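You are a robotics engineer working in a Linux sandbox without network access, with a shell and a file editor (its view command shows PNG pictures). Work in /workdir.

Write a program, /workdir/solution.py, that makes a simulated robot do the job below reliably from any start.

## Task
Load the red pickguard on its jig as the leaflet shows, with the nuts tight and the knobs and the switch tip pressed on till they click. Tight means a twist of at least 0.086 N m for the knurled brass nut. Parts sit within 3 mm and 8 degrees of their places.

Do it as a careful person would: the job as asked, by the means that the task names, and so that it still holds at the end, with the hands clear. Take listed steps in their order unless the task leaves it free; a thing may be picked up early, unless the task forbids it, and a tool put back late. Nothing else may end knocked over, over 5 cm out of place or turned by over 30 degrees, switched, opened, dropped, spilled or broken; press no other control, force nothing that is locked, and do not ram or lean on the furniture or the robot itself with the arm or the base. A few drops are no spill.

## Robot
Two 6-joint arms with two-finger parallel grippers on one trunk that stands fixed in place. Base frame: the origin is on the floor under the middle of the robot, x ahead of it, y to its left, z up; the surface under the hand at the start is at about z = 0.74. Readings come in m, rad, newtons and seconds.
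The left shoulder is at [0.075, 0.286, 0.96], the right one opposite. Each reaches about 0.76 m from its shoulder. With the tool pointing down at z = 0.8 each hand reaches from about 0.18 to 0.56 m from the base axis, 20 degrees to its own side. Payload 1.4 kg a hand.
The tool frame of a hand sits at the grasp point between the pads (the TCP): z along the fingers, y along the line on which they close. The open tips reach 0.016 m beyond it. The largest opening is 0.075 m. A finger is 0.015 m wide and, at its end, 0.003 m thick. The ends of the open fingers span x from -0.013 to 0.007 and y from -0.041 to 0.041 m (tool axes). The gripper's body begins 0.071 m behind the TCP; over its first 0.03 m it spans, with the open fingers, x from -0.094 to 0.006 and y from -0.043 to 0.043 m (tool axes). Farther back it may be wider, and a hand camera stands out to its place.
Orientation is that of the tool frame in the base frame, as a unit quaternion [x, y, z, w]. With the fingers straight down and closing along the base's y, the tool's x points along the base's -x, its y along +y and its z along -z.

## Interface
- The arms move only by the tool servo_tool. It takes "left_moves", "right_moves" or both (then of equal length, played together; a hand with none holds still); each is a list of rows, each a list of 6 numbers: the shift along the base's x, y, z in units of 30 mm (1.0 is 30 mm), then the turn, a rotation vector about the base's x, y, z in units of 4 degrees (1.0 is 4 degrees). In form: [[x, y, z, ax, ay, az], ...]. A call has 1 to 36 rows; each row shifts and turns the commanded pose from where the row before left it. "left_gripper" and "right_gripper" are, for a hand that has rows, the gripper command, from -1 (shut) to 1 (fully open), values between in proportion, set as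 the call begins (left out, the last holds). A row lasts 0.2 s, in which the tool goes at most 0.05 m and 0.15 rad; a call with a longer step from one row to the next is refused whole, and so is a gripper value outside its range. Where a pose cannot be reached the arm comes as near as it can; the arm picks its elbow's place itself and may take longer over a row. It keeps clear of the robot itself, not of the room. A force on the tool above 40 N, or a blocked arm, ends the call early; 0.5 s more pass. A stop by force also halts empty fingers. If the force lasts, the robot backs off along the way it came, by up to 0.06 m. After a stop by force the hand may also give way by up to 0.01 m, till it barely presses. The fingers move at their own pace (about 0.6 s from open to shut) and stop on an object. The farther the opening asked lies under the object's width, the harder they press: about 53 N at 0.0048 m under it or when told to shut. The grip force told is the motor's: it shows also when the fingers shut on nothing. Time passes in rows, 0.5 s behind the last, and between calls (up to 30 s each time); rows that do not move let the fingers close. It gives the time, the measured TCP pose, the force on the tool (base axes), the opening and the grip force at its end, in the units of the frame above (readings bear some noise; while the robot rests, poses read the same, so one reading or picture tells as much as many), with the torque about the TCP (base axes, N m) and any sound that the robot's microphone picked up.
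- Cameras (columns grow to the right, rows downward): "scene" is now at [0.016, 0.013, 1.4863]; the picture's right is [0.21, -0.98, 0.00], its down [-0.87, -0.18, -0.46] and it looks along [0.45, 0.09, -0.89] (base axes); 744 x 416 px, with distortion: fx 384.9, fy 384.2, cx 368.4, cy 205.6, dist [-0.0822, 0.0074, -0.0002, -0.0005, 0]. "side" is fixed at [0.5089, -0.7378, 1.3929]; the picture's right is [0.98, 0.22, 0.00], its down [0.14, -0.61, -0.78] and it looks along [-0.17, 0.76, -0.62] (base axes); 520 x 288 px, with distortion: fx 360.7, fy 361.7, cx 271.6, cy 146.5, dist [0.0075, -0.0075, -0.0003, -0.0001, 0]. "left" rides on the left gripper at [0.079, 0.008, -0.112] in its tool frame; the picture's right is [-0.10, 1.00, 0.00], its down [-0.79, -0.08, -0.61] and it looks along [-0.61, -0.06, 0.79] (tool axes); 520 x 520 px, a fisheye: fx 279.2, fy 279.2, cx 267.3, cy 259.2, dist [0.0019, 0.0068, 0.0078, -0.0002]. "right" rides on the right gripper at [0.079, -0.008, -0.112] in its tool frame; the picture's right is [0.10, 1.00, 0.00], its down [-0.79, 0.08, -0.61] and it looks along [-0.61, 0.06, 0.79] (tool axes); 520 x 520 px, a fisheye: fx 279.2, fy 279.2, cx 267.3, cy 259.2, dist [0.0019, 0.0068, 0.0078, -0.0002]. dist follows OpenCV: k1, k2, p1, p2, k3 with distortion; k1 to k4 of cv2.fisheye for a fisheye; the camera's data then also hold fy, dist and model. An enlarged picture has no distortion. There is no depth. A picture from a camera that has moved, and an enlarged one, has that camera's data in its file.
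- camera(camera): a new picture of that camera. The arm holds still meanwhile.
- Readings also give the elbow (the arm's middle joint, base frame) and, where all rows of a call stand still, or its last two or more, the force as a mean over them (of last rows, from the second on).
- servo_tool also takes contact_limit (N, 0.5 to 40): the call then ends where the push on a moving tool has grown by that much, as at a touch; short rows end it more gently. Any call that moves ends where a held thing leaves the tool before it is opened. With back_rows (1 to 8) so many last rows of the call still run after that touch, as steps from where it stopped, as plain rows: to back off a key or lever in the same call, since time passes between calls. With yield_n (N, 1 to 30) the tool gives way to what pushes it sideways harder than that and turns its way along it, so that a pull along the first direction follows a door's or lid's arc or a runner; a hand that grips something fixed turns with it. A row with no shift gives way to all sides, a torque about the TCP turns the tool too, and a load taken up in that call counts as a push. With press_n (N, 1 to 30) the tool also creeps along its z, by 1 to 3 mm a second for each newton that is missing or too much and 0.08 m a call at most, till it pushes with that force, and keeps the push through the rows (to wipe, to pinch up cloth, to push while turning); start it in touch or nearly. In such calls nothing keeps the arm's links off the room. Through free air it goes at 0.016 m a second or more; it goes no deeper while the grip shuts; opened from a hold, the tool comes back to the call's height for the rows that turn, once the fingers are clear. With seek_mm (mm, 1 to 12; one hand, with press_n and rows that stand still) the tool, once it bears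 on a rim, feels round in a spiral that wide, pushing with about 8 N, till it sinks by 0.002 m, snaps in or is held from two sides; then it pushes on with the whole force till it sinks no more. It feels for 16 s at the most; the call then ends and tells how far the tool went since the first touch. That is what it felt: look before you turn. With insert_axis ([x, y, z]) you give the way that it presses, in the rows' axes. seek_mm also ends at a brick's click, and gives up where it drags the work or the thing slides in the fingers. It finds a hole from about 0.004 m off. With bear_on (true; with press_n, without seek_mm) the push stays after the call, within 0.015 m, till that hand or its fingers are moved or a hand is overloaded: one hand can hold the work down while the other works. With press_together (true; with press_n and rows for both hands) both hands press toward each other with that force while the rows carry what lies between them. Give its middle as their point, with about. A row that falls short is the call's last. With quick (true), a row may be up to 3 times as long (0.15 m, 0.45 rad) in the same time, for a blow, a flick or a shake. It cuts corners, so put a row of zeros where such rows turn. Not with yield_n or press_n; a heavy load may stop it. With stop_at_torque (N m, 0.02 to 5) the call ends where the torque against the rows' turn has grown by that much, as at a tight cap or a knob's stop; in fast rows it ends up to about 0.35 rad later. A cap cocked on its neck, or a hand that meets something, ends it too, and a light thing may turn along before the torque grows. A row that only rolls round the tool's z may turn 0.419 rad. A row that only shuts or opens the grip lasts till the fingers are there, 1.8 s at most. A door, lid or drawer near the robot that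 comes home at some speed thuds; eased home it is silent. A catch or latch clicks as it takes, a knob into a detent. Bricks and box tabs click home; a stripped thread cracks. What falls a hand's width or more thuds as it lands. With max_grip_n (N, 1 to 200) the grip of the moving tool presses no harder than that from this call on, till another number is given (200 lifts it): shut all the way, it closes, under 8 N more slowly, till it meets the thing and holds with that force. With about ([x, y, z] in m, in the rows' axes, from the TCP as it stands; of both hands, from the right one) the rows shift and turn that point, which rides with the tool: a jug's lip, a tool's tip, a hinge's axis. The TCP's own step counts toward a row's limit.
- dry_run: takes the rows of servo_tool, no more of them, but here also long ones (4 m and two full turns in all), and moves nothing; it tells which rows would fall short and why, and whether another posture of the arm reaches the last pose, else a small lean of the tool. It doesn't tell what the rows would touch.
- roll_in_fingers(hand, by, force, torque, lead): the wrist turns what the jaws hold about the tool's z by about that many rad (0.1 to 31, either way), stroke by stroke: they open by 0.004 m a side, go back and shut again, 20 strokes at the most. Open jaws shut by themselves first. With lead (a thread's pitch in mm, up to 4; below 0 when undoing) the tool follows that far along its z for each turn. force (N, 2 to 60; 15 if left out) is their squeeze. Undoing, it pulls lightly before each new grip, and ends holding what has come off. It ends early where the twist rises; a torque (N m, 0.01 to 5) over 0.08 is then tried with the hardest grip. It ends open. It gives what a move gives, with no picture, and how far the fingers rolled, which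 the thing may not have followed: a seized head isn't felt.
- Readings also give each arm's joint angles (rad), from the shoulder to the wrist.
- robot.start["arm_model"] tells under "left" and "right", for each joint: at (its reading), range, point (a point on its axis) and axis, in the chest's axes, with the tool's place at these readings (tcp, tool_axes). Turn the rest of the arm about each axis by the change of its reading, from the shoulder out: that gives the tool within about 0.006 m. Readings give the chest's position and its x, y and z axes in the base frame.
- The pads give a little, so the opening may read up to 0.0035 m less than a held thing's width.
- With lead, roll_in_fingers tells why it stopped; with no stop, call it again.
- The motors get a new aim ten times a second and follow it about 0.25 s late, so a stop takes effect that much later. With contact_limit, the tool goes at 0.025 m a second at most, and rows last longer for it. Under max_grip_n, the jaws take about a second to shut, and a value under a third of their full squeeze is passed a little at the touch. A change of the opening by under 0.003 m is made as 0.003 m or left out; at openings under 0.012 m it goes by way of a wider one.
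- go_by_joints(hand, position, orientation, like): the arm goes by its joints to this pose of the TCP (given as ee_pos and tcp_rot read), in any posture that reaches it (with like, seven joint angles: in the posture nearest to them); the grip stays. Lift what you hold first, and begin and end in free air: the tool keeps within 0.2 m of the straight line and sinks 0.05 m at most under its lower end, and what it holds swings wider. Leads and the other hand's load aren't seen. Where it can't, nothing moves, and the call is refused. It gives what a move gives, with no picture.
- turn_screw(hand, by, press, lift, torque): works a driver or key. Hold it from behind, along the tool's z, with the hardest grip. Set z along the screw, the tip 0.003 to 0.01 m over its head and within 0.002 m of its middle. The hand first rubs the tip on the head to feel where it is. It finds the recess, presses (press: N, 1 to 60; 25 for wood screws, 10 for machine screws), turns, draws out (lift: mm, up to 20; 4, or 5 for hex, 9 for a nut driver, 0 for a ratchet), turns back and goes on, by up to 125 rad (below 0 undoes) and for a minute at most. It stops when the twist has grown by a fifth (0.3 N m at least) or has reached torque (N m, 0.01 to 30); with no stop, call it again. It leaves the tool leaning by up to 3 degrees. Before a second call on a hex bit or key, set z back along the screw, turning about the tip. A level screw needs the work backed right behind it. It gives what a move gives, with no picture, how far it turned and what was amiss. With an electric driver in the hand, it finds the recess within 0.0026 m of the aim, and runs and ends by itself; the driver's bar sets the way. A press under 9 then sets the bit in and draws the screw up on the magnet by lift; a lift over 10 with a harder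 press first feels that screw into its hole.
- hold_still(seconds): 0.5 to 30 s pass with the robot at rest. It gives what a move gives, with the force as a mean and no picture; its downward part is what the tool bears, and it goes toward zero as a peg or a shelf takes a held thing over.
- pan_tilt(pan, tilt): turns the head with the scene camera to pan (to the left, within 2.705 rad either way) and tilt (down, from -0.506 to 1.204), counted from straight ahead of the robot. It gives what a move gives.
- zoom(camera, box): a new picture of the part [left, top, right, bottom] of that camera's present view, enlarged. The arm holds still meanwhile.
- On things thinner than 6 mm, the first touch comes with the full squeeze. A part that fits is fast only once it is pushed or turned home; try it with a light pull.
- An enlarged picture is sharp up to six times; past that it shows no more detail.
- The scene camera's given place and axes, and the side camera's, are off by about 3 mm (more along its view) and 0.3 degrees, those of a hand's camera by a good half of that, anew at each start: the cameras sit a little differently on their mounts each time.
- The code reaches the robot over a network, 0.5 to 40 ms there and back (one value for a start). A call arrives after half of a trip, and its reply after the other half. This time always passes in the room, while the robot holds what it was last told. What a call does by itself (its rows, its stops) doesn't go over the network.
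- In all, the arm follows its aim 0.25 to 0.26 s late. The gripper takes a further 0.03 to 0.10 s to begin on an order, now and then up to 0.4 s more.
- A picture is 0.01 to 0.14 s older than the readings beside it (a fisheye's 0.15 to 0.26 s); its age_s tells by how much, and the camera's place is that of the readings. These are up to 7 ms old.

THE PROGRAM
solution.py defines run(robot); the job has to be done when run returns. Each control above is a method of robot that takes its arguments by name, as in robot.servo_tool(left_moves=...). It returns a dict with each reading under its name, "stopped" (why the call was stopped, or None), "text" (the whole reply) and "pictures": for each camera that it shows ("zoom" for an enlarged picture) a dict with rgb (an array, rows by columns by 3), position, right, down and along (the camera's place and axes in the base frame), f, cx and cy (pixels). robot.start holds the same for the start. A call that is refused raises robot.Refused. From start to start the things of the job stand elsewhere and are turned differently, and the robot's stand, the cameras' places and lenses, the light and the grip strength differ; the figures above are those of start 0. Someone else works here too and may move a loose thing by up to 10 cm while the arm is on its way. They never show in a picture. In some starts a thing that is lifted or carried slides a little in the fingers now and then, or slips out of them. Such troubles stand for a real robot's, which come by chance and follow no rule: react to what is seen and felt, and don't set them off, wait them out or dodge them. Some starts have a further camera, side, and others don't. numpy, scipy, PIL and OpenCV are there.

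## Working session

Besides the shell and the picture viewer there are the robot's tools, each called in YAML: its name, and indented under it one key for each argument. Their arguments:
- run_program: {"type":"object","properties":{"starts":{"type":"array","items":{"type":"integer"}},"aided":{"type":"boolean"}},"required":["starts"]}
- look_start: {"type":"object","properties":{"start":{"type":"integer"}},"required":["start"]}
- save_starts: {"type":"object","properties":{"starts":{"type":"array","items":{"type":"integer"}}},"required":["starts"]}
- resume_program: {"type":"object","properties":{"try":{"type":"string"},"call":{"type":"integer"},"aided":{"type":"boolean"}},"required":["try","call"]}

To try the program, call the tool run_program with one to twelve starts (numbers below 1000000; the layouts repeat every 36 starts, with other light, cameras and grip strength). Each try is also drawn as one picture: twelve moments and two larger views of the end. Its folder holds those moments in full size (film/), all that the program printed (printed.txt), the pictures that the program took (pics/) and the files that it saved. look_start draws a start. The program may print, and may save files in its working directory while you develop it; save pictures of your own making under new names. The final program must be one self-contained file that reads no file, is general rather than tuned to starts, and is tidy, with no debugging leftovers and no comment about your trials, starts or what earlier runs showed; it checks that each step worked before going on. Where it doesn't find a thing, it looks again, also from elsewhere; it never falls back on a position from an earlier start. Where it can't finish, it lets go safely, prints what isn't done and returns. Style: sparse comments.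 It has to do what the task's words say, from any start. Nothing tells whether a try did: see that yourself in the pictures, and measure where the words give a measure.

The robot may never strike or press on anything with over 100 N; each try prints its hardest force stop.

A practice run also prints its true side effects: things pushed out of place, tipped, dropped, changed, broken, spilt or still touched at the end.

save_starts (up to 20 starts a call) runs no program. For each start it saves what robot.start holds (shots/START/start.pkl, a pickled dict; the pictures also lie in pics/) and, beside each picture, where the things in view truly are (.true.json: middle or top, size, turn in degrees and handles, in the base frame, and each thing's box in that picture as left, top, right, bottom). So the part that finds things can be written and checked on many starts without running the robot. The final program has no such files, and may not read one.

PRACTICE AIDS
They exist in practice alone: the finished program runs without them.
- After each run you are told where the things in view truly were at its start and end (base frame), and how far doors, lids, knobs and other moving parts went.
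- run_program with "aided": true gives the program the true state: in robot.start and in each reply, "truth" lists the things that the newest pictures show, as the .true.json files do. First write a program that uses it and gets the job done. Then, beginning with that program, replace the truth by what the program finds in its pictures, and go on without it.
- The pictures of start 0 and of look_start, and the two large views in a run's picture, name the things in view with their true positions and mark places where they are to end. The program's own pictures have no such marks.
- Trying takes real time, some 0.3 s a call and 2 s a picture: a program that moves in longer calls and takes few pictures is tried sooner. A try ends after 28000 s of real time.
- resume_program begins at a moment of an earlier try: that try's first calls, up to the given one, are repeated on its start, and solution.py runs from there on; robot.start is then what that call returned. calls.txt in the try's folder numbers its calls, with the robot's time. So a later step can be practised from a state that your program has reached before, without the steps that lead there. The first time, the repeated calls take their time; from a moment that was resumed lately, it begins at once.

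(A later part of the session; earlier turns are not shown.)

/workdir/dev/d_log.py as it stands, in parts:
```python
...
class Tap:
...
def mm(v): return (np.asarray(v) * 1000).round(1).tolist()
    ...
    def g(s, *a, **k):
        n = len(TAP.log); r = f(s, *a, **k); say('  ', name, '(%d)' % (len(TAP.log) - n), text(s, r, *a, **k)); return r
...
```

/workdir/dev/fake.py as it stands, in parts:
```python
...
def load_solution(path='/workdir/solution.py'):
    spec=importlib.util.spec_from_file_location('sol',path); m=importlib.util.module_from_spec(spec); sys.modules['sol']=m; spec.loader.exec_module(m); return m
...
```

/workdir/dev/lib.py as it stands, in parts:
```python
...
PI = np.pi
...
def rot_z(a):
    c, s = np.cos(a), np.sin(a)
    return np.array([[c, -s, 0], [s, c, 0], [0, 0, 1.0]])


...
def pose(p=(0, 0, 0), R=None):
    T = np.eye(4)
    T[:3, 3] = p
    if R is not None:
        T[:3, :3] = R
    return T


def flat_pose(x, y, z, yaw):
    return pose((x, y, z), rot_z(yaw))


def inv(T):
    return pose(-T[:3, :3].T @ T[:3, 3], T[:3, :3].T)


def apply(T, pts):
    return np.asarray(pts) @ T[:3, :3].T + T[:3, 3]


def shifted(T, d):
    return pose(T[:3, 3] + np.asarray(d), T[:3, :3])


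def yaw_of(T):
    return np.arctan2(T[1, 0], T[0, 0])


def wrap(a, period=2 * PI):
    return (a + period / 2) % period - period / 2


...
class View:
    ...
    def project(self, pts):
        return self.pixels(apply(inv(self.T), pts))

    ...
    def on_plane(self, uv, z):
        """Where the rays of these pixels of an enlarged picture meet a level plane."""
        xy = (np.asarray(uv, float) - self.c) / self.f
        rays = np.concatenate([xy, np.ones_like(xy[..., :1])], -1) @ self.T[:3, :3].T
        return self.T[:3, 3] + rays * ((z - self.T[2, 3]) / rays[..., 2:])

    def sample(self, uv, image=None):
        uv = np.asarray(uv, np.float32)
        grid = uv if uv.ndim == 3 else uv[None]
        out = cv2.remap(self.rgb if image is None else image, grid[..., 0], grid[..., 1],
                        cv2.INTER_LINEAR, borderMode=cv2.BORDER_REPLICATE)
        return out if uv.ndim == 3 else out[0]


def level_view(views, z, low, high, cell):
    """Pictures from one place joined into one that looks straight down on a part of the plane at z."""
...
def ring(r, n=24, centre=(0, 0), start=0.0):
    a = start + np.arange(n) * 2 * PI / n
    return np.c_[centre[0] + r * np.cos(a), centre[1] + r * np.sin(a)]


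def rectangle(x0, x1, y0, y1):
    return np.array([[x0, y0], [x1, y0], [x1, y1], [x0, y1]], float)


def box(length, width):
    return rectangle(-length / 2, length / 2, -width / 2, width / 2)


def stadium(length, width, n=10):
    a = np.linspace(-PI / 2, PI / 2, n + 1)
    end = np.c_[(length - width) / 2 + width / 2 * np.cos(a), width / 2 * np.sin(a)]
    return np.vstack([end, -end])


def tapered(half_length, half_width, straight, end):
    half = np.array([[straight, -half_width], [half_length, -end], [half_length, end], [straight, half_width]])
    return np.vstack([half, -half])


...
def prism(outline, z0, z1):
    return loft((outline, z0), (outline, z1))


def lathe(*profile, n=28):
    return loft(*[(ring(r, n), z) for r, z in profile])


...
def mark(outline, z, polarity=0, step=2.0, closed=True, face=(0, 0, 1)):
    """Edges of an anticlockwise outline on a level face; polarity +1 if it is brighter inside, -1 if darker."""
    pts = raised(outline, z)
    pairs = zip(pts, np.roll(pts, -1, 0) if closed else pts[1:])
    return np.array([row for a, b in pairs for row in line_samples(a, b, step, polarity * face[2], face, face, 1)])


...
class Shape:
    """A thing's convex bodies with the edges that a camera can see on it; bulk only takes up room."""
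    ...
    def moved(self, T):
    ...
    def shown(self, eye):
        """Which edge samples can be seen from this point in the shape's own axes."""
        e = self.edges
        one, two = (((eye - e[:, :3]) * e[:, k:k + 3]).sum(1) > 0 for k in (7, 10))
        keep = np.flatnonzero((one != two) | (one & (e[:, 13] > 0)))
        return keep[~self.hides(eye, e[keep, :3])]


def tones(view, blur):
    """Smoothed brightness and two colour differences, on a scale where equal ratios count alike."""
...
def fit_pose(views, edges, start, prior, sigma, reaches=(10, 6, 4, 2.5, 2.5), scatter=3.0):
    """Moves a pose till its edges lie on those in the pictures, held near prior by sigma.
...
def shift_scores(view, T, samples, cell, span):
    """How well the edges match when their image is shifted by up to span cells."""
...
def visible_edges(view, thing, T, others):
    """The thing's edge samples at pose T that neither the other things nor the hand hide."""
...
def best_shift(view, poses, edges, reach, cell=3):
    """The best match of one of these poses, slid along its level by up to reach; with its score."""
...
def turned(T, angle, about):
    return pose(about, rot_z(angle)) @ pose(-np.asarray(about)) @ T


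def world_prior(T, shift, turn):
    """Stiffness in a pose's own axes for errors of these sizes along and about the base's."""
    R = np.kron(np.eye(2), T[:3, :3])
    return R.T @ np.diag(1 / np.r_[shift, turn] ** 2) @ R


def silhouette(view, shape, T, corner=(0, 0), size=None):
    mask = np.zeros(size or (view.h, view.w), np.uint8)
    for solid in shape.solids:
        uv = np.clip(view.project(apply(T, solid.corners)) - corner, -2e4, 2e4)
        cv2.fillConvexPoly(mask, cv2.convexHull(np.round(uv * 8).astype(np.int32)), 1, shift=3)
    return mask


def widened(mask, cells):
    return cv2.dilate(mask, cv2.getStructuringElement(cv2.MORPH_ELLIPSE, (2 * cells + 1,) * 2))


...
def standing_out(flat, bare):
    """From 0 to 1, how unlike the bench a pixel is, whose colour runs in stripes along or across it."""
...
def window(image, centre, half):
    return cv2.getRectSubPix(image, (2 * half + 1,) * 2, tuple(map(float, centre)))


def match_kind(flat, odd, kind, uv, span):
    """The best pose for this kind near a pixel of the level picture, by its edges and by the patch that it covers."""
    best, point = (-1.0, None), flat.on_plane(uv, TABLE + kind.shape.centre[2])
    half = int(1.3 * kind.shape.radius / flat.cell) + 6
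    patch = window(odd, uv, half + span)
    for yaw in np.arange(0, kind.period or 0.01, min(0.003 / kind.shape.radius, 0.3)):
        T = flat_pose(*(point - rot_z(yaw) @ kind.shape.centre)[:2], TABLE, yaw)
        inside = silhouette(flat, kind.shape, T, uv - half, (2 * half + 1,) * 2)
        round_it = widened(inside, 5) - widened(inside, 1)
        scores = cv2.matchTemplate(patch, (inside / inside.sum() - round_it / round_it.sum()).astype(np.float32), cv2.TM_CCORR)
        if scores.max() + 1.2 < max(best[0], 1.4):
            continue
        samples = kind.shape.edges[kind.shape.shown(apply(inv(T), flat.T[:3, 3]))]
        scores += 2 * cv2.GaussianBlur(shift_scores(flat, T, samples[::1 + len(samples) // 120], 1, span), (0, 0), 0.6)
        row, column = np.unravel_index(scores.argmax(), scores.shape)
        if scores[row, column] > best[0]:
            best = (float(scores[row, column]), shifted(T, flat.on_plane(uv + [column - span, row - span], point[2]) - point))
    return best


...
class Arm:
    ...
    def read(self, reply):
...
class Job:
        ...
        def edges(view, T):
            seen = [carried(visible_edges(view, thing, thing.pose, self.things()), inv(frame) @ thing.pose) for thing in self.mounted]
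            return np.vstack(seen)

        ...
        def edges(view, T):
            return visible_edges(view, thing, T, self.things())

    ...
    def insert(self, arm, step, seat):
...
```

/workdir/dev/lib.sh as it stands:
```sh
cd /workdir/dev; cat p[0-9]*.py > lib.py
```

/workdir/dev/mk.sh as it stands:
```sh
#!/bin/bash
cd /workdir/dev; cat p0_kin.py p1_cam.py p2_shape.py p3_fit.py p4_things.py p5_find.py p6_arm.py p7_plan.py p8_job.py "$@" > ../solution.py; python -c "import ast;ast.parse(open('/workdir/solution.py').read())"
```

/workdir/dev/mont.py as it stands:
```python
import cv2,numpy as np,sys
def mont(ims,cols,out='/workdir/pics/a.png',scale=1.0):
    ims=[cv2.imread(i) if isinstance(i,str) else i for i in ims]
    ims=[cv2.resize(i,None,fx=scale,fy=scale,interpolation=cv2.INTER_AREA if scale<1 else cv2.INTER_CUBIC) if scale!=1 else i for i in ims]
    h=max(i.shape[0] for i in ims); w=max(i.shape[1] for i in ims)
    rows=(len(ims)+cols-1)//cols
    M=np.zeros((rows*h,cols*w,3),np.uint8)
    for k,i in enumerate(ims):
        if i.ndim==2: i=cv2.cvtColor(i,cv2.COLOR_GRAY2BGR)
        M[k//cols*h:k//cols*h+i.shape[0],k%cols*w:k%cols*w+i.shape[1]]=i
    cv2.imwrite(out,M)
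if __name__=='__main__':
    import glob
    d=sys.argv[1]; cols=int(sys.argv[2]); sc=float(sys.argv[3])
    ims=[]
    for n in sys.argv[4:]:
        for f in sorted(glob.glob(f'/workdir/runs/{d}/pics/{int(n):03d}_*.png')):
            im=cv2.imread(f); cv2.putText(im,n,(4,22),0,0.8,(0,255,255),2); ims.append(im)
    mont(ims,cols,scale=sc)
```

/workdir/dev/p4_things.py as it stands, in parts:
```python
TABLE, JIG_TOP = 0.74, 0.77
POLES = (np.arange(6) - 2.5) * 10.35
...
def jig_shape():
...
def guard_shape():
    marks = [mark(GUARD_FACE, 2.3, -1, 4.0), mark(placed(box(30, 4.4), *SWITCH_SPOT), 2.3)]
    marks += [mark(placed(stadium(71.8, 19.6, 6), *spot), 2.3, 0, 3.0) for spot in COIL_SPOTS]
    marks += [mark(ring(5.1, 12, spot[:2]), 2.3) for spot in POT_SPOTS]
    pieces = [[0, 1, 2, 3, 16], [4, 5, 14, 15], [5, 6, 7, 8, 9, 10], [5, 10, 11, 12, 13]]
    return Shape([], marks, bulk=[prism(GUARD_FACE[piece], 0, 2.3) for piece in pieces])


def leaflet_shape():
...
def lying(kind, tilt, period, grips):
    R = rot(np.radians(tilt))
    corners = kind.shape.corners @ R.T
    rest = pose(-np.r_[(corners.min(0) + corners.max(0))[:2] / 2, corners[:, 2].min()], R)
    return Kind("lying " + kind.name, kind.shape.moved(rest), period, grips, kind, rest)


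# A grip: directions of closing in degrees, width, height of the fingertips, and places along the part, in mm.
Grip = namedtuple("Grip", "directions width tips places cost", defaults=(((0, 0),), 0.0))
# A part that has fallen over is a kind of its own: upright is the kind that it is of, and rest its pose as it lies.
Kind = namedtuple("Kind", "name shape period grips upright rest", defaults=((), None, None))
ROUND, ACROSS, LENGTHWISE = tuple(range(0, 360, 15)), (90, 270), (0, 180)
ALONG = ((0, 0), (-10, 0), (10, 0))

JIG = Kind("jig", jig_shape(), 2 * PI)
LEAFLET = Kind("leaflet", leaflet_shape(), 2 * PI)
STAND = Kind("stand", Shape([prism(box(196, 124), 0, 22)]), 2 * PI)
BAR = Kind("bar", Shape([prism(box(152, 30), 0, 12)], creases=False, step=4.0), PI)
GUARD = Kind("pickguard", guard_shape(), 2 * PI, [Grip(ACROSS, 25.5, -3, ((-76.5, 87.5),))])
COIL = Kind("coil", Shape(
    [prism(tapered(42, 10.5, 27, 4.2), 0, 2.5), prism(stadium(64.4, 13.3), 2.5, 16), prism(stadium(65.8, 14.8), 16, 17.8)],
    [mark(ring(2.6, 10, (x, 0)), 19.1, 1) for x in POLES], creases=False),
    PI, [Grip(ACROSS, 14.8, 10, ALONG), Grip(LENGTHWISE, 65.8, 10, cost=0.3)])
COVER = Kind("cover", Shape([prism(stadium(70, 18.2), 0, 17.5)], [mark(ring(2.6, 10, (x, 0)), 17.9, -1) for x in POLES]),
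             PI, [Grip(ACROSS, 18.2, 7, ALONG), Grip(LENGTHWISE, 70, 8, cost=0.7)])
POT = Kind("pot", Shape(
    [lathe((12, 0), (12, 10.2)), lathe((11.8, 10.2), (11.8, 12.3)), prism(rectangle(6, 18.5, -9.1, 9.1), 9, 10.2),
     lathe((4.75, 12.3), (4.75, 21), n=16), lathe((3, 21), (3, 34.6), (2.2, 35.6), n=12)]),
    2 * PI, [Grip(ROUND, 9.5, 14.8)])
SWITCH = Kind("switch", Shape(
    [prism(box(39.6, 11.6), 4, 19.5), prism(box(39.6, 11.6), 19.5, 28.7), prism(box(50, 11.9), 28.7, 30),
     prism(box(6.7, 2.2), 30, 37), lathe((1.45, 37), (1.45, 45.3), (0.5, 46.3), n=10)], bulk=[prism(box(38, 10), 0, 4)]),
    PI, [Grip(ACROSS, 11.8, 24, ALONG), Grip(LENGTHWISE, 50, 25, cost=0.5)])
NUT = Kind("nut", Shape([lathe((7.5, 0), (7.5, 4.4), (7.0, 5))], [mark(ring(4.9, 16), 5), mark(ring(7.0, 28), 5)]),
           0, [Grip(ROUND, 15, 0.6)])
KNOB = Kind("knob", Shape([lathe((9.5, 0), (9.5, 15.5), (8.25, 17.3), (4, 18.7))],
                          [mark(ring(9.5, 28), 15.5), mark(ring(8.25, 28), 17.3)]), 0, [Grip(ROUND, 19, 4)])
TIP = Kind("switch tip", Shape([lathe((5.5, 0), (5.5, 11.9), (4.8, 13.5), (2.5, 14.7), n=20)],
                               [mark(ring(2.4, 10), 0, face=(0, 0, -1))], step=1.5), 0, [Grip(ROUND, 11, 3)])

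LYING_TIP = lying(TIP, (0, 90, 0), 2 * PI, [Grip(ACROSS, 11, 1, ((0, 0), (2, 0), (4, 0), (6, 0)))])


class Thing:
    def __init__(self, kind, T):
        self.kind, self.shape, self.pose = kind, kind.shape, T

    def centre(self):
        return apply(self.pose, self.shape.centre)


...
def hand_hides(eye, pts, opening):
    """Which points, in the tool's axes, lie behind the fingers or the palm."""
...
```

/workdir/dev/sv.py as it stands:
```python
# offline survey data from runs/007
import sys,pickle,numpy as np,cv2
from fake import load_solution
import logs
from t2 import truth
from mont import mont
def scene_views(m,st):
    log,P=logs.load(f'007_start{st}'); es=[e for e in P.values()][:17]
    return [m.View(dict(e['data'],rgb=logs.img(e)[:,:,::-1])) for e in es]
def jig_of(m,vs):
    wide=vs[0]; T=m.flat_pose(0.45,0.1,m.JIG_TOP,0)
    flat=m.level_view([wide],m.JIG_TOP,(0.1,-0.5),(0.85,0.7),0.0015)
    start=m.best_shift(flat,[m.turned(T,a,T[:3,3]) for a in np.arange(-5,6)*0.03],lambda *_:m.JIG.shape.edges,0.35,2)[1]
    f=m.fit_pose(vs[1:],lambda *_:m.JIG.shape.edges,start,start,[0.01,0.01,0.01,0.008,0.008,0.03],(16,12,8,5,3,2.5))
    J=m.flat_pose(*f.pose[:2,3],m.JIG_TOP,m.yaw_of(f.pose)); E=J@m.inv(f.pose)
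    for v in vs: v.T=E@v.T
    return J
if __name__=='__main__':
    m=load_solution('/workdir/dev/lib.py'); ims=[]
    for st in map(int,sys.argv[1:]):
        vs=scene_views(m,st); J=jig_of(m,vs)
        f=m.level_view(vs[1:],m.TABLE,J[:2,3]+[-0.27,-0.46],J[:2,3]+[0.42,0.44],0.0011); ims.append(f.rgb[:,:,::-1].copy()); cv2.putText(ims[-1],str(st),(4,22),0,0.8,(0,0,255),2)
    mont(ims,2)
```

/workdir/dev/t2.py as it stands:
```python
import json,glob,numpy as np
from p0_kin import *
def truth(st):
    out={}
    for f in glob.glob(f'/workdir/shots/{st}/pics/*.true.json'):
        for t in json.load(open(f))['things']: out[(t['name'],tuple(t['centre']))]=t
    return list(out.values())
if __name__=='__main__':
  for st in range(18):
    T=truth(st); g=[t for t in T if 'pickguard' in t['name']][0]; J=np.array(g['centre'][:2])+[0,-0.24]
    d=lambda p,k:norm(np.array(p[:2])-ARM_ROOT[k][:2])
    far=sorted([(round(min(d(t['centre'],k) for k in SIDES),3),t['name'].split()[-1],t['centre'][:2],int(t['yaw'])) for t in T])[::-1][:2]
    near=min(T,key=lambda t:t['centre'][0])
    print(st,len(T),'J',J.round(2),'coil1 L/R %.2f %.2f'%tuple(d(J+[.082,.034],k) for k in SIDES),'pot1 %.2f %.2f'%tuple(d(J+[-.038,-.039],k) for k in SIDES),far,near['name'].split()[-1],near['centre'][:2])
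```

View /workdir/pics/a.png

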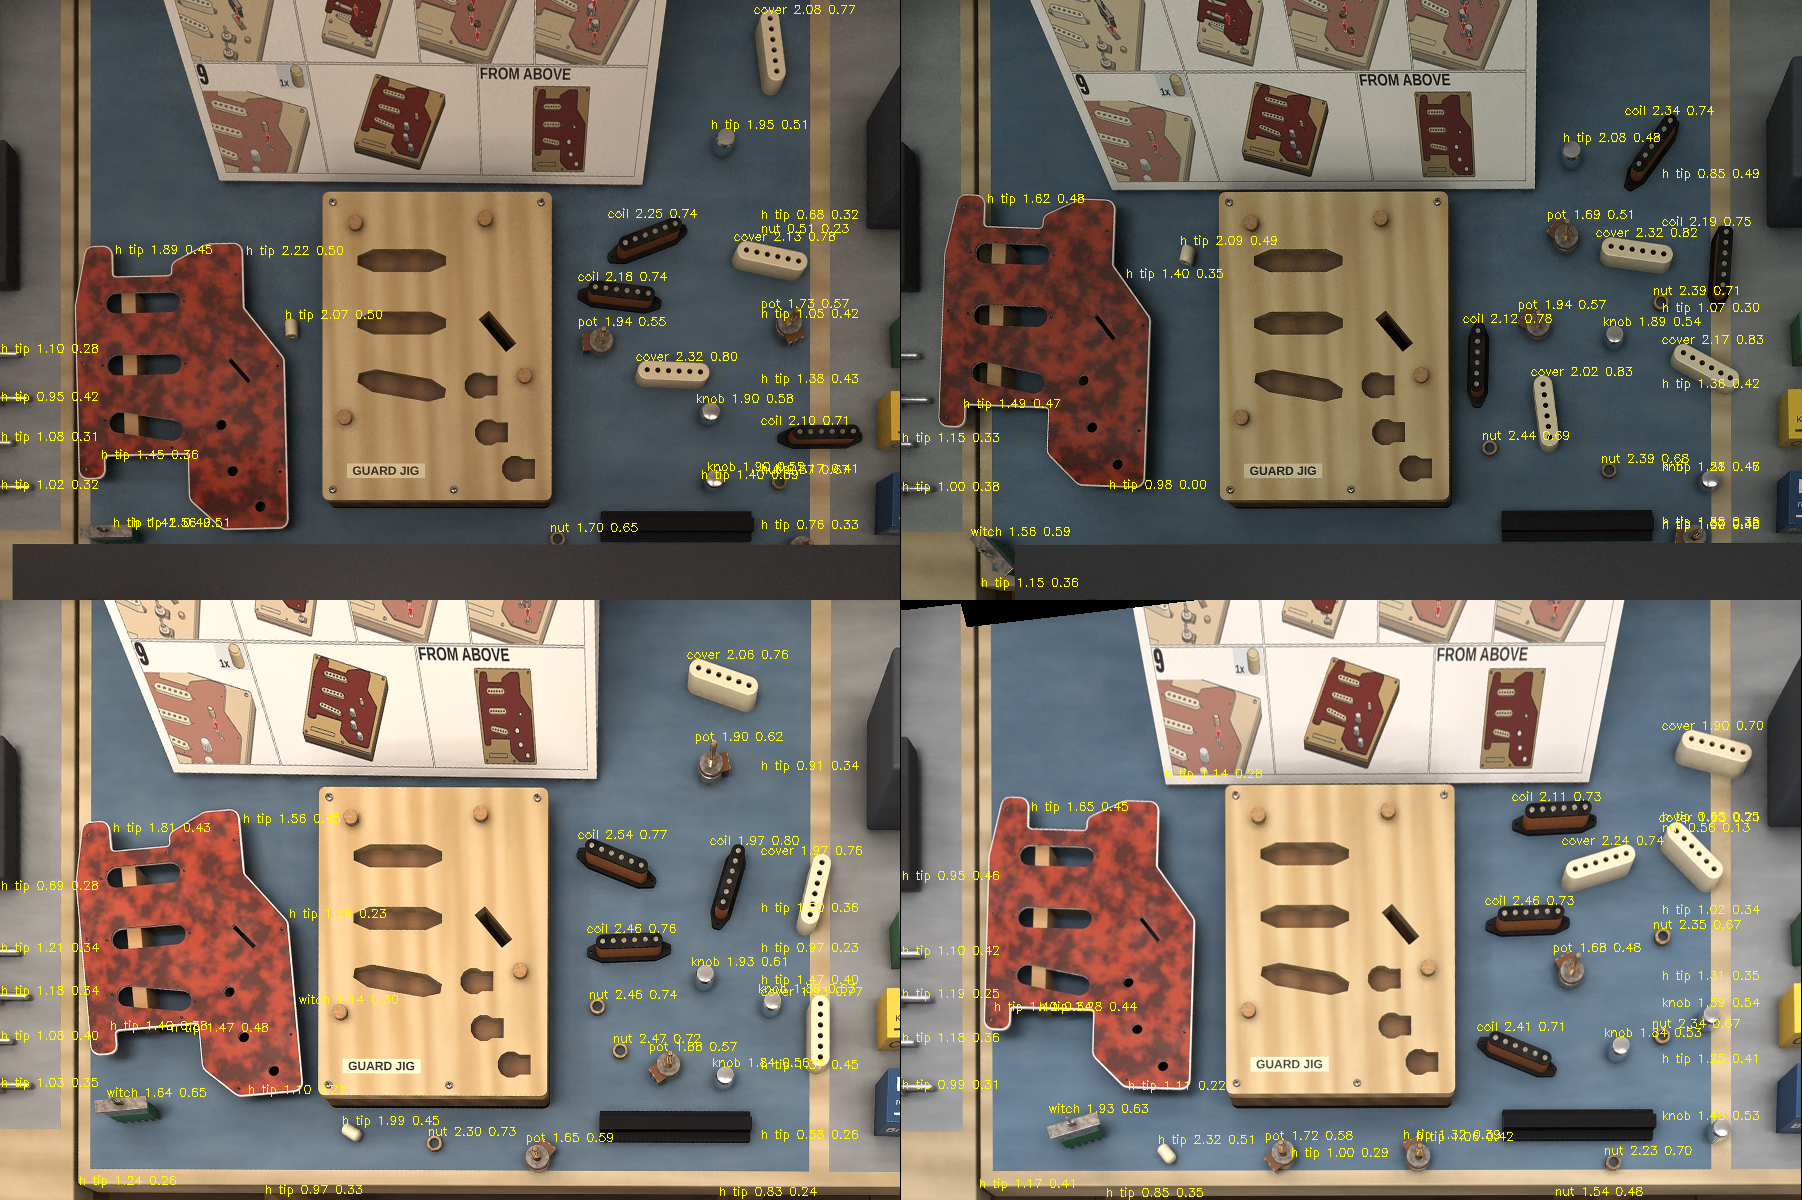

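```bash
cd /workdir/dev; python - <<'E'
from t2 import *
for st in range(18):
    T=truth(st); g=[t for t in T if 'pickguard' in t['name']][0]
    print(st,len(T),'guard',g['centre'],g['yaw'],[(t['name'].split()[-1],t['centre'],t['foot_top_z'],t['tilt']) for t in T if (t['foot_top_z'][0]>0.7415 and t is not g) or (t['tilt']>3)])
E
python - <<'E'
import cv2,sys
sys.path.insert(0,'/workdir/dev')
from mont import mont
mont([cv2.imread(f'/workdir/shots/{s}/pics/000_scene.png')[60:416,80:700] for s in (3,4,7,8,10,11,12,13,14,16,1,6)],3)
E
```

```text
0 16 guard [0.336, 0.334, 0.763] -89.0 []
1 16 guard [0.422, 0.382, 0.763] -90.0 [('nut', [0.281, -0.168, 0.756], [0.754, 0.759], 0)]
2 16 guard [0.461, 0.425, 0.763] -85.0 []
3 16 guard [0.471, 0.296, 0.763] -86.0 []
4 16 guard [0.476, 0.254, 0.763] -96.0 []
5 16 guard [0.382, 0.466, 0.763] -92.0 []
6 16 guard [0.422, 0.332, 0.763] -90.0 []
7 16 guard [0.422, 0.232, 0.763] -90.0 []
8 16 guard [0.467, 0.322, 0.763] -89.0 []
9 16 guard [0.519, 0.225, 0.763] -81.0 []
10 16 guard [0.425, 0.381, 0.763] -80.0 []
11 16 guard [0.436, 0.378, 0.763] -89.0 []
12 16 guard [0.416, 0.27, 0.763] -80.0 [('nut', [0.288, -0.188, 0.742], [0.74, 0.745], 180)]
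13 16 guard [0.479, 0.279, 0.763] -89.0 []
14 16 guard [0.418, 0.28, 0.763] -95.0 []
15 16 guard [0.525, 0.278, 0.763] -92.0 []
16 16 guard [0.475, 0.349, 0.763] -91.0 []
17 16 guard [0.522, 0.432, 0.763] -90.0 []
```

View /workdir/pics/a.png

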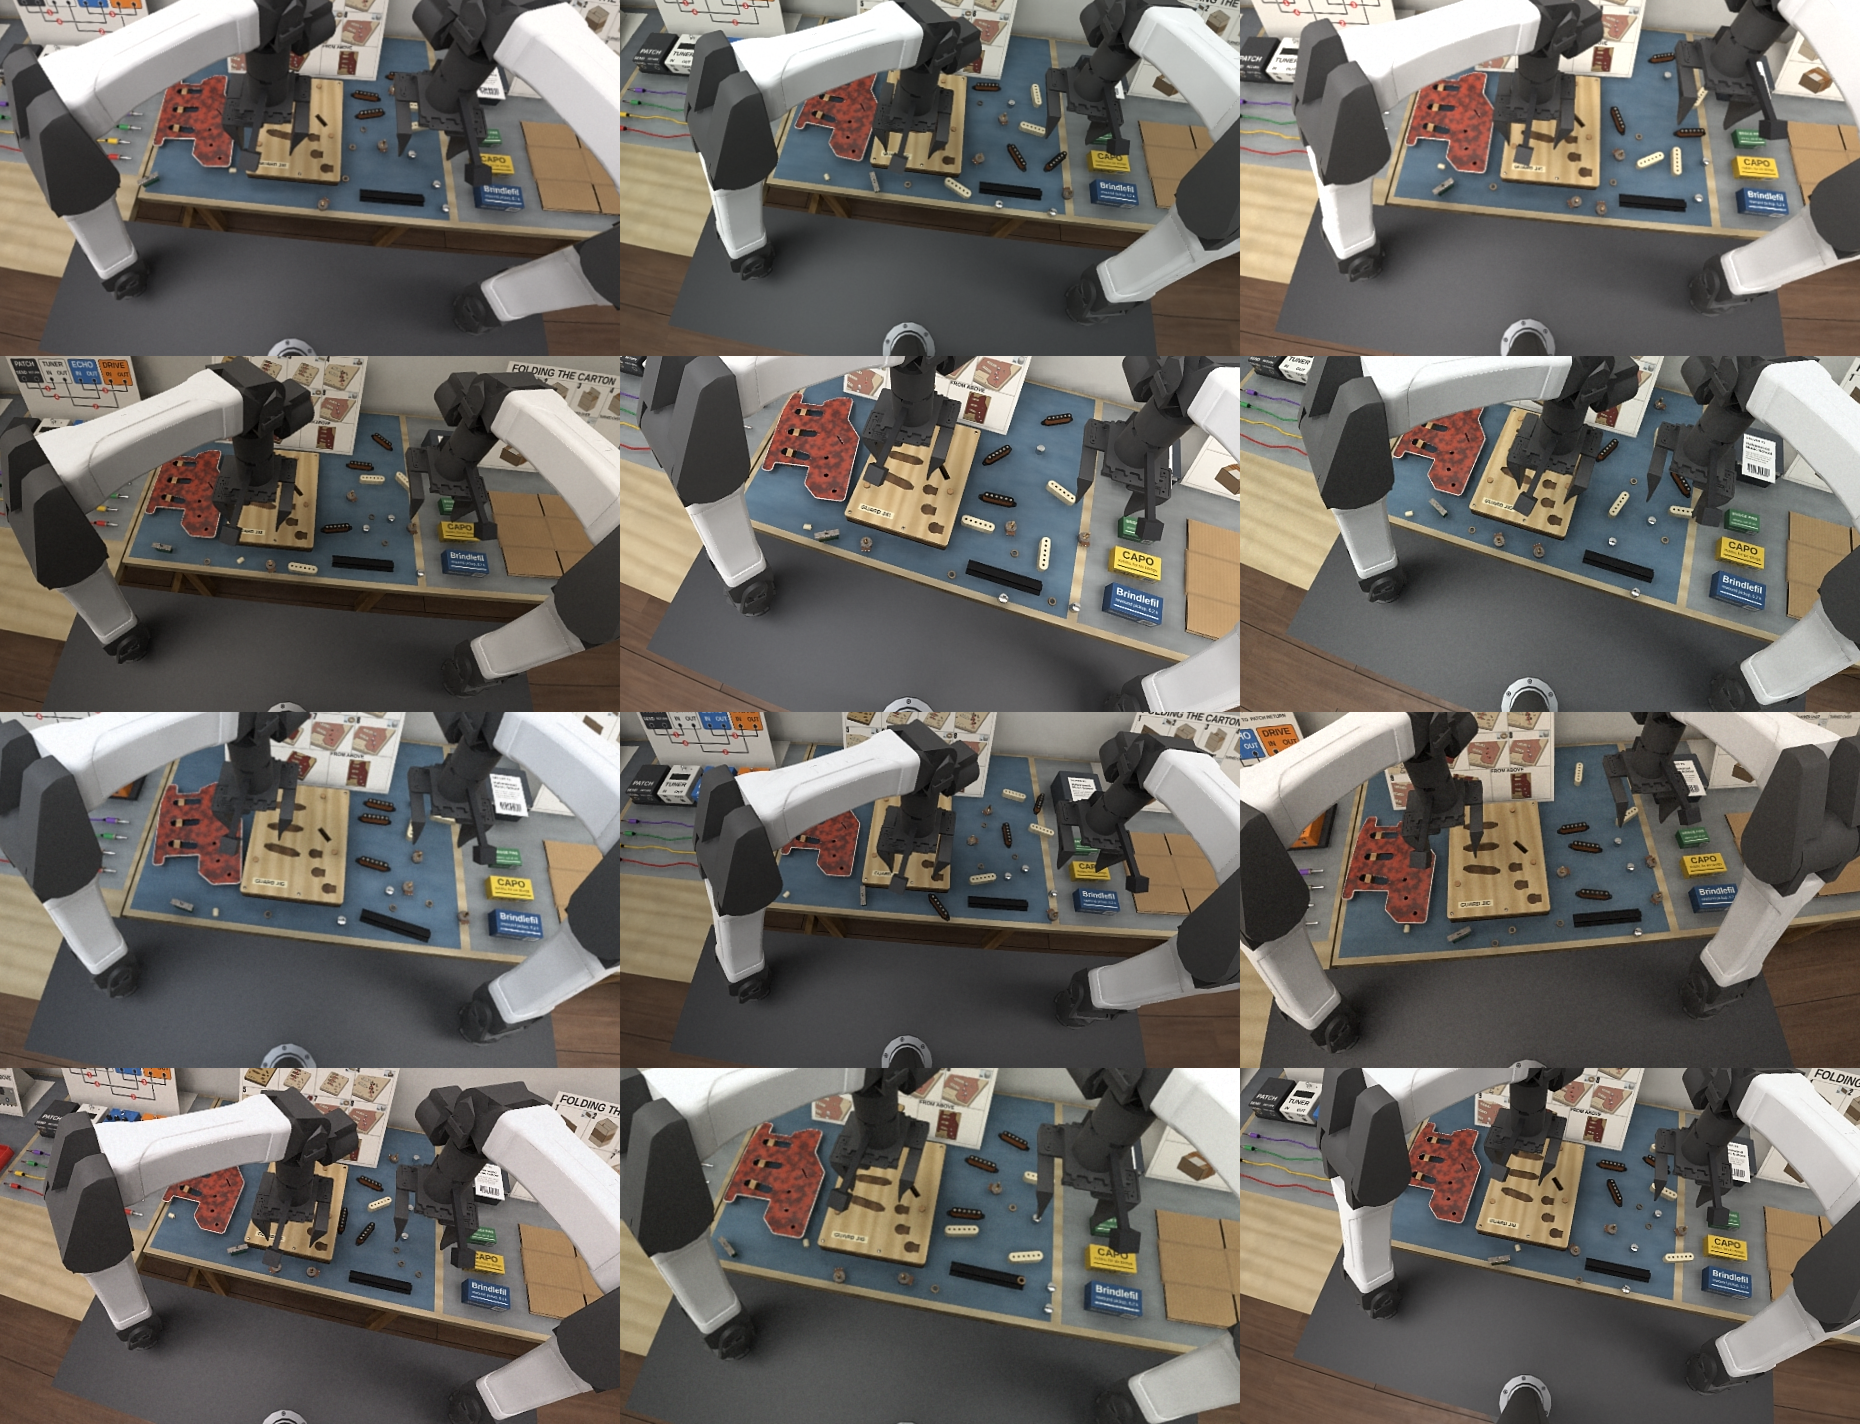

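```bash
cd /workdir/dev; python - <<'E'
s=open('p4_things.py').read()
a=s.index('# A grip: directions'); b=s.index('class Thing:')
s=s[:a]+'''# A grip: directions of closing in degrees, width, height of the fingertips, and places along the part, in mm.
Grip = namedtuple("Grip", "directions width tips places cost", defaults=(((0, 0),), 0.0))
# A kind's colour is in tones against the jig's wood. A part that lies is a kind of its own, made from the upright one.
Kind = namedtuple("Kind", "name shape period colour grips upright rest", defaults=(None, (), None, None))
ROUND, ACROSS, LENGTHWISE = tuple(range(0, 360, 15)), (90, 270), (0, 180)
ALONG = ((0, 0), (-10, 0), (10, 0))

JIG = Kind("jig", jig_shape(), 2 * PI)
LEAFLET = Kind("leaflet", leaflet_shape(), 2 * PI)
STAND = Kind("stand", Shape([prism(box(196, 118), -22, -0.5)], step=50), 2 * PI)
BAR = Kind("bar", Shape([prism(box(152, 28), 0, 14)], creases=False, step=4.0), PI)
SLAB = Shape([prism(rectangle(-200, 163, -435, 435), 798, 863)], step=500)
GUARD = Kind("pickguard", guard_shape(), 2 * PI, None, [Grip(ACROSS, 25.5, -3, ((-76.5, 87.5),))])
COIL = Kind("coil", Shape(
    [prism(tapered(42, 10.5, 27, 4.2), 0, 2.5), prism(stadium(64.4, 13.3), 2.5, 16), prism(stadium(65.8, 14.8), 16, 17.8)],
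    [mark(ring(2.6, 10, (x, 0)), 19.1, 1) for x in POLES], creases=False),
    PI, (-1.1, -0.16, 0.07), [Grip(ACROSS, 14.8, 10, ALONG), Grip(LENGTHWISE, 65.8, 10, cost=0.3)])
COVER = Kind("cover", Shape([prism(stadium(70, 18.2), 0, 17.5)], [mark(ring(2.6, 10, (x, 0)), 17.9, -1) for x in POLES]),
             PI, (-0.02, -0.16, 0.02), [Grip(ACROSS, 18.2, 7, ALONG), Grip(LENGTHWISE, 70, 8, cost=0.7)])
POT = Kind("pot", Shape(
    [lathe((12, 0), (12, 10.2)), lathe((11.8, 10.2), (11.8, 12.3)), prism(rectangle(6, 18.5, -9.1, 9.1), 9, 10.2),
     lathe((4.75, 12.3), (4.75, 21), n=16), lathe((3, 21), (3, 34.6), (2.2, 35.6), n=12)]),
    2 * PI, (-0.5, -0.14, 0.06), [Grip(ROUND, 9.5, 14.8)])
SWITCH = Kind("switch", Shape(
    [prism(box(39.6, 11.6), 4, 19.5), prism(box(39.6, 11.6), 19.5, 28.7), prism(box(50, 11.9), 28.7, 30),
     prism(box(6.7, 2.2), 30, 37), lathe((1.45, 37), (1.45, 45.3), (0.5, 46.3), n=10)], bulk=[prism(box(38, 10), 0, 4)]),
    PI, (-0.5, -0.29, 0.01), [Grip(ACROSS, 11.8, 24, ALONG), Grip(LENGTHWISE, 50, 25, cost=0.5)])
NUT = Kind("nut", Shape([lathe((7.5, 0), (7.5, 4.4), (7.0, 5))], [mark(ring(4.9, 16), 5), mark(ring(7.0, 28), 5)]),
           0, (-0.58, -0.17, 0.03), [Grip(ROUND, 15, 0.6)])
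KNOB = Kind("knob", Shape([lathe((9.5, 0), (9.5, 15.5), (8.25, 17.3), (4, 18.7))],
                          [mark(ring(9.5, 28), 15.5), mark(ring(8.25, 28), 17.3)]),
            0, (-0.23, -0.36, 0.05), [Grip(ROUND, 19, 4)])
TIP = Kind("switch tip", Shape([lathe((5.5, 0), (5.5, 11.9), (4.8, 13.5), (2.5, 14.7), n=20)],
                               [mark(ring(2.4, 10), 0, face=(0, 0, -1))], step=1.5),
           0, (0.06, -0.16, 0.02), [Grip(ROUND, 11, 3)])
LYING_TIP = lying(TIP, (0, 90, 0), 2 * PI, [Grip(ACROSS, 11, 1, ((0, 0), (2, 0), (4, 0), (6, 0)))])
PARTS = (COIL, COVER, SWITCH, POT, KNOB, NUT, LYING_TIP, TIP)
TOPS = {"jig": 0.0, "pickguard": 0.0023, "bar": 0.014}


'''+s[b:]
s=s.replace('kind.shape.moved(rest), period, grips, kind, rest)','kind.shape.moved(rest), period, kind.colour, grips, kind, rest)')
s=s.replace('''        self.kind, self.shape, self.pose = kind, kind.shape, T
''','''        self.kind, self.shape, self.pose = kind, kind.shape, T
        self.name = (kind.upright or kind).name
''')
open('p4_things.py','w').write(s)

s=open('p5b_detect.py').read()
a=s.index('def match_kind')
s=s[:a]+'''def match_kind(flat, odd, kind, level, uv, span):
    """The best pose for this kind near a pixel of the level picture, by its edges and by the patch that it covers."""
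    best, point = (1.1, None), flat.on_plane(uv, level + kind.shape.centre[2])
    half = int(1.5 * kind.shape.radius / flat.cell) + 6
    patch, tries = window(odd, uv, half + span), []
    for yaw in np.arange(0, kind.period or 0.01, min(0.003 / kind.shape.radius, 0.3)):
        T = flat_pose(*(point - rot_z(yaw) @ kind.shape.centre)[:2], level, yaw)
        inside = silhouette(flat, kind.shape, T, uv - half, (2 * half + 1,) * 2)
        round_it = widened(inside, 5) - widened(inside, 1)
        template = (inside / max(inside.sum(), 1) - round_it / max(round_it.sum(), 1)).astype(np.float32)
        tries.append((T, cv2.matchTemplate(patch, template, cv2.TM_CCORR)))
    enough = max(0.1, max(scores.max() for _, scores in tries) - 0.25)
    for T, scores in tries:
        if scores.max() > enough:
            samples = kind.shape.edges[kind.shape.shown(apply(inv(T), flat.T[:3, 3]))]
            scores += 2 * cv2.GaussianBlur(shift_scores(flat, T, samples[::1 + len(samples) // 120], 1, span), (0, 0), 0.6)
            row, column = np.unravel_index(scores.argmax(), scores.shape)
            if scores[row, column] > best[0]:
                there = flat.on_plane(uv + [column - span, row - span], point[2])
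                best = (float(scores[row, column]), shifted(T, there - point))
    return best


def wood_tone(view, jig):
    uv = view.project(apply(jig.pose, np.mgrid[-0.14:0.14:0.005, -0.1:0.1:0.005, 0:1].reshape(3, -1).T))
    return np.median(view.sample(uv[view.inside(uv)], tones(view, 0.7)), 0)


def colour_misfit(view, thing, wood):
    inner = cv2.erode(silhouette(view, thing.shape, thing.pose), np.ones((3, 3), np.uint8)) > 0
    if not inner.any():
        return np.inf
    return float((((tones(view, 0.7)[inner].mean(0) - wood - thing.kind.colour) / [0.2, 0.12, 0.07]) ** 2).sum())


def in_view(flat, view, things, level, support):
    """The pixels of a level picture that show the bench, or the top of a support, with nothing known in front."""
    hidden = silhouette(flat, SLAB, np.eye(4))
    for thing in things:
        if support is None or (thing is not support and apply(thing.pose, thing.shape.corners)[:, 2].max() > level):
            hidden |= silhouette(flat, thing.shape, thing.pose)
    if view.tool is not None:
        pts = flat.on_plane(np.stack(np.meshgrid(np.arange(0, flat.w, 4), np.arange(0, flat.h, 4)), -1), level)
        back = inv(view.tool)
        hand = hand_hides(apply(back, view.T[:3, 3]), apply(back, pts.reshape(-1, 3)), view.width).reshape(pts.shape[:2])
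        hidden |= widened(cv2.resize(hand.astype(np.uint8), (flat.w, flat.h)), 4)
    bare = (1 - widened(hidden, 2)) * flat.covered
    return bare if support is None else bare * silhouette(flat, support.shape, support.pose)


def find_parts(views, low, high, wanted, things, wood, support=None):
    """Looks in pictures from one place for the parts whose names are wanted, on the bench or on top of a support."""
    level = TABLE if support is None else support.pose[2, 3] + TOPS[support.name]
    flat = level_view(views, level, np.subtract(low, 0.03), np.add(high, 0.03), 0.001)
    odd = standing_out(flat, in_view(flat, views[0], things, level, support)).astype(np.float32)
    found, rated = [], {}

    def rate(kind, x, y, w, h, area):
        uv = np.array([x + w // 2, y + h // 2])
        point = flat.on_plane(uv, level)
        if area < 0.5 * (kind.shape.radius / flat.cell) ** 2 or (point[:2] < low).any() or (point[:2] > high).any():
            return 0.0, None
        score, T = match_kind(flat, odd, kind, level, uv, int(np.clip(max(w, h) / 2 - 700 * kind.shape.radius, 8, 60)))
        if T is None:
            return 0.0, None
        thing = Thing(kind, T)
        view = max(views, key=lambda view: np.minimum(view.project(point), [view.w, view.h] - view.project(point)).min())
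        fit = fit_thing(view, thing, things, world_prior(T, [0.002, 0.002, 0.0001], [0.001, 0.001, 0.08]), (4, 3, 2.5))
        thing.pose = fit.pose
        return score + 2 * fit.support - 0.25 * max(0.0, colour_misfit(flat, thing, wood) - 2), thing

    for kind in PARTS:
        name = (kind.upright or kind).name
        while wanted.count(name) > sum(thing.name == name for thing in found):
            solid = cv2.morphologyEx((odd > 0.5).astype(np.uint8), cv2.MORPH_OPEN, np.ones((3, 3), np.uint8))
            patches = [tuple(patch) for patch in cv2.connectedComponentsWithStats(widened(solid, 2))[2][1:]]
            for patch in patches:
                if (kind.name, patch) not in rated:
                    rated[kind.name, patch] = rate(kind, *patch)
            merit, thing = max((rated[kind.name, patch] for patch in patches), key=lambda pair: pair[0], default=(0.0, None))
            if merit < 2.3:
                break
            thing.merit = merit
            found.append(thing)
            odd *= 1 - widened(silhouette(flat, thing.shape, thing.pose), 3)
    return found
'''
open('p5b_detect.py','w').write(s)
s=open('p5_find.py').read()
s+='''

def fit_thing(view, thing, others, sigma, reaches):
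    return fit_pose([view], lambda view, T: visible_edges(view, thing, T, others), thing.pose, thing.pose, sigma, reaches)
'''
open('p5_find.py','w').write(s)
E
cat > t20.py <<'E'
from sv import *
import time
np.set_printoptions(precision=2,suppress=True,linewidth=200)
m=load_solution('/workdir/dev/lib.py'); ims=[]
for st in map(int,sys.argv[1:]):
    vs=scene_views(m,st); J=jig_of(m,vs); t0=time.time(); lo,hi=J[:2,3]+[-0.225,-0.425],J[:2,3]+[0.35,0.4]
    f=m.level_view(vs[1:],m.TABLE,lo-0.02,hi+0.04,0.001)
    known=[m.Thing(m.JIG,J)]
    for kind,T,turns,reach in ((m.GUARD,J@m.pose((0,0.24,-0.008)),np.arange(-12,13)*0.03,0.1),(m.LEAFLET,J@m.pose((0.18,0.0,-0.03)),np.arange(-6,7)*0.02,0.14),(m.BAR,J@m.flat_pose(-0.17,-0.235,-0.03,np.pi/2),np.arange(-8,9)*0.04,0.12)):
        th=m.Thing(kind,T); E=lambda v,T:m.visible_edges(v,th,T,known)
        s,T=m.best_shift(f,[m.turned(T,a,T[:3,3]) for a in turns],E,reach,2)
        fit=m.fit_pose([f],E,T,T,m.world_prior(T,[0.005,0.005,0.0005],[0.002,0.002,0.05]),(6,4,2.5,2.5)); th.pose=fit.pose; known.append(th)
        if fit.support<0.4: print(st,kind.name,'%.2f %.2f'%(s,fit.support),fit.count,(fit.pose-J)[:3,3]*1000,'%.2f'%m.yaw_of(fit.pose))
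    wood=m.wood_tone(f,known[0]); want=['coil','cover','pot','nut','knob']*3+['switch','switch tip']
    F=m.find_parts(vs[1:],lo,hi,want,known,wood)
    for t in F: want.remove(t.name)
    if want: F+=m.find_parts(vs[1:],known[-1].pose[:2,3]-0.09,known[-1].pose[:2,3]+0.09,want,known+F,wood,known[-1])
    im=f.rgb[:,:,::-1].copy(); TR=truth(st); err=[]
    for t in F:
        c=t.pose[:2,3]+(t.pose[:2,0]*0.003 if t.kind is m.POT else 0)
        tr=[x for x in TR if np.hypot(*(x['centre'][:2]-c))<0.015]
        if tr:
            err.append(np.r_[(c-tr[0]['centre'][:2])*1000,np.degrees(m.wrap(m.yaw_of(t.pose)-np.radians(tr[0]['yaw']),t.kind.period or 1e-6))])
            if tr[0]['name'].split()[-1][:3]!=t.name[:3]: print('WRONG',t.name,tr[0])
        cs,_=cv2.findContours(m.silhouette(f,t.shape,t.pose),cv2.RETR_EXTERNAL,cv2.CHAIN_APPROX_NONE); cv2.drawContours(im,cs,-1,(0,255,0),1)
        cv2.putText(im,t.name[-4:],tuple(int(x) for x in cs[0][0,0]-[0,3]),0,0.45,(0,255,255),1)
    err=np.array(err); print(st,len(F),'%.0fs'%(time.time()-t0),err.mean(0),np.abs(err-err.mean(0)).max(0),' '.join('%s%.1f'%(t.name[-3:],t.merit) for t in F)); ims.append(im)
mont(ims[:4],2,scale=0.85)
E
bash lib.sh; python t20.py 0 5 1 15 2 6 9 17
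```

```text
0 14 11s [-1.56  1.64  0.04] [0.97 0.62 0.58] oil4.0 oil3.9 oil3.6 ver3.9 ver3.8 ver3.7 pot3.1 pot2.9 nob3.1 nob2.9 nob2.9 nut3.7 nut3.0 tip3.2
5 16 11s [-1.97  6.53  0.02] [0.98 0.97 0.77] oil3.8 oil3.8 oil3.7 ver4.0 ver3.8 ver3.7 tch2.7 pot3.1 pot3.0 nob3.0 nob3.0 nob2.5 nut3.8 nut3.8 nut3.8 tip3.1
1 17 10s [-3.82  4.   -0.05] [0.94 1.06 0.91] oil3.9 oil3.8 oil3.7 ver3.8 ver3.8 ver3.6 tch3.0 pot3.0 pot2.9 pot2.9 nob3.0 nob2.6 nob2.5 nut3.7 nut3.7 tip3.1 nut3.3
15 bar 0.78 0.40 96 [-169.79 -233.28  -30.01] 1.57
15 17 8s [ 5.04  0.75 -0.19] [1.61 1.11 1.36] oil3.9 oil3.9 oil3.8 ver3.7 ver3.4 ver3.3 tch3.2 pot3.1 pot2.9 pot2.8 nob2.9 nob2.6 nob2.5 nut3.7 nut3.7 nut3.5 tip3.3
2 17 9s [0.07 0.39 0.13] [2.04 1.   1.87] oil4.1 oil4.0 oil3.9 ver3.9 ver3.5 ver3.4 tch3.2 pot3.2 pot3.0 pot2.9 nob3.2 nob3.1 nob3.0 nut3.9 nut3.9 nut3.8 tip3.3
6 17 9s [ 1.27  4.69 -0.06] [0.96 0.79 0.79] oil3.9 oil3.9 oil3.9 ver3.9 ver3.8 ver3.7 tch3.3 pot3.2 pot3.0 pot2.7 nob3.1 nob3.0 nob2.9 nut3.9 nut3.8 nut3.7 tip3.3
9 17 10s [ 1.94 -1.24  3.  ] [ 2.51  2.15 47.88] oil4.0 oil3.9 oil3.9 ver3.9 ver3.6 ver3.4 tch3.1 pot3.0 pot2.8 pot2.6 nob3.2 nob3.1 nob3.0 nut3.8 nut3.8 nut3.5 tip3.2
17 16 10s [-1.56  1.02 -0.  ] [1.64 1.1  2.66] oil4.0 oil4.0 oil3.8 ver3.8 ver3.8 tch2.8 pot3.2 pot3.1 pot3.0 nob3.0 nob3.0 nob2.8 nut3.9 nut3.8 nut3.8 tip3.0
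```

View /workdir/pics/a.png

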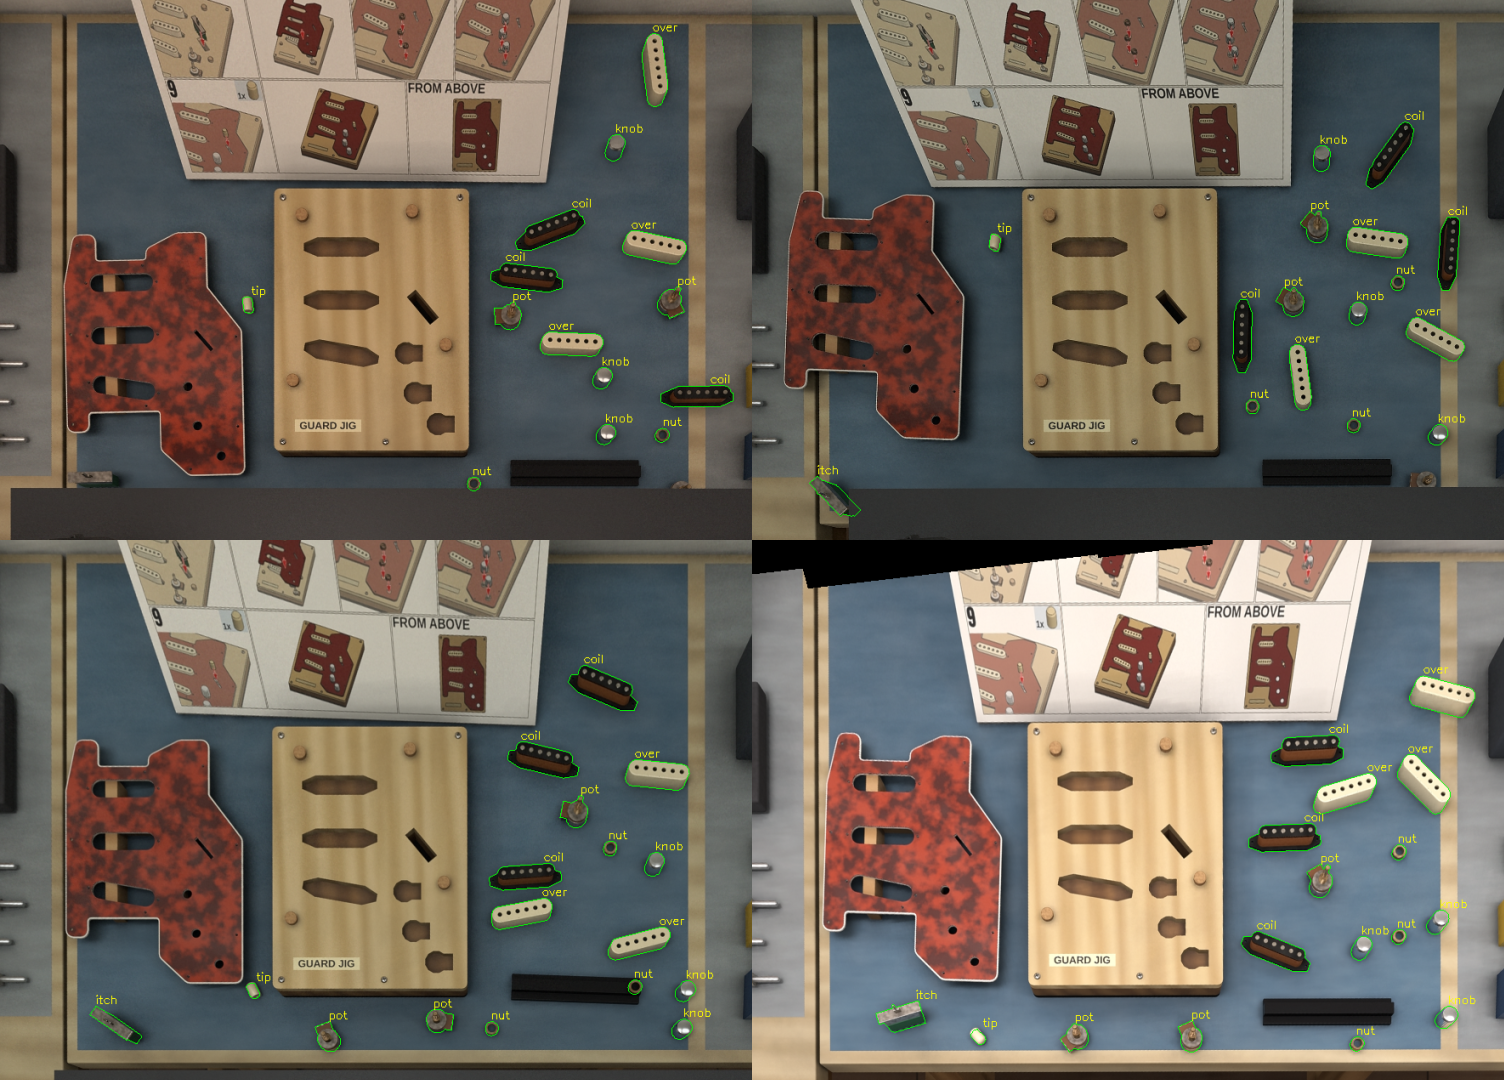

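```bash
cd /workdir/dev; python t20.py 9 17 >/dev/null; python - <<'E'
import cv2
im=cv2.imread('/workdir/pics/a.png'); h,w=im.shape[:2]
from mont import mont
mont([im[:,w//4+60:w//2],im[:,3*w//4+60:]],2,scale=1.7)
E
```

```text
(no output)
```

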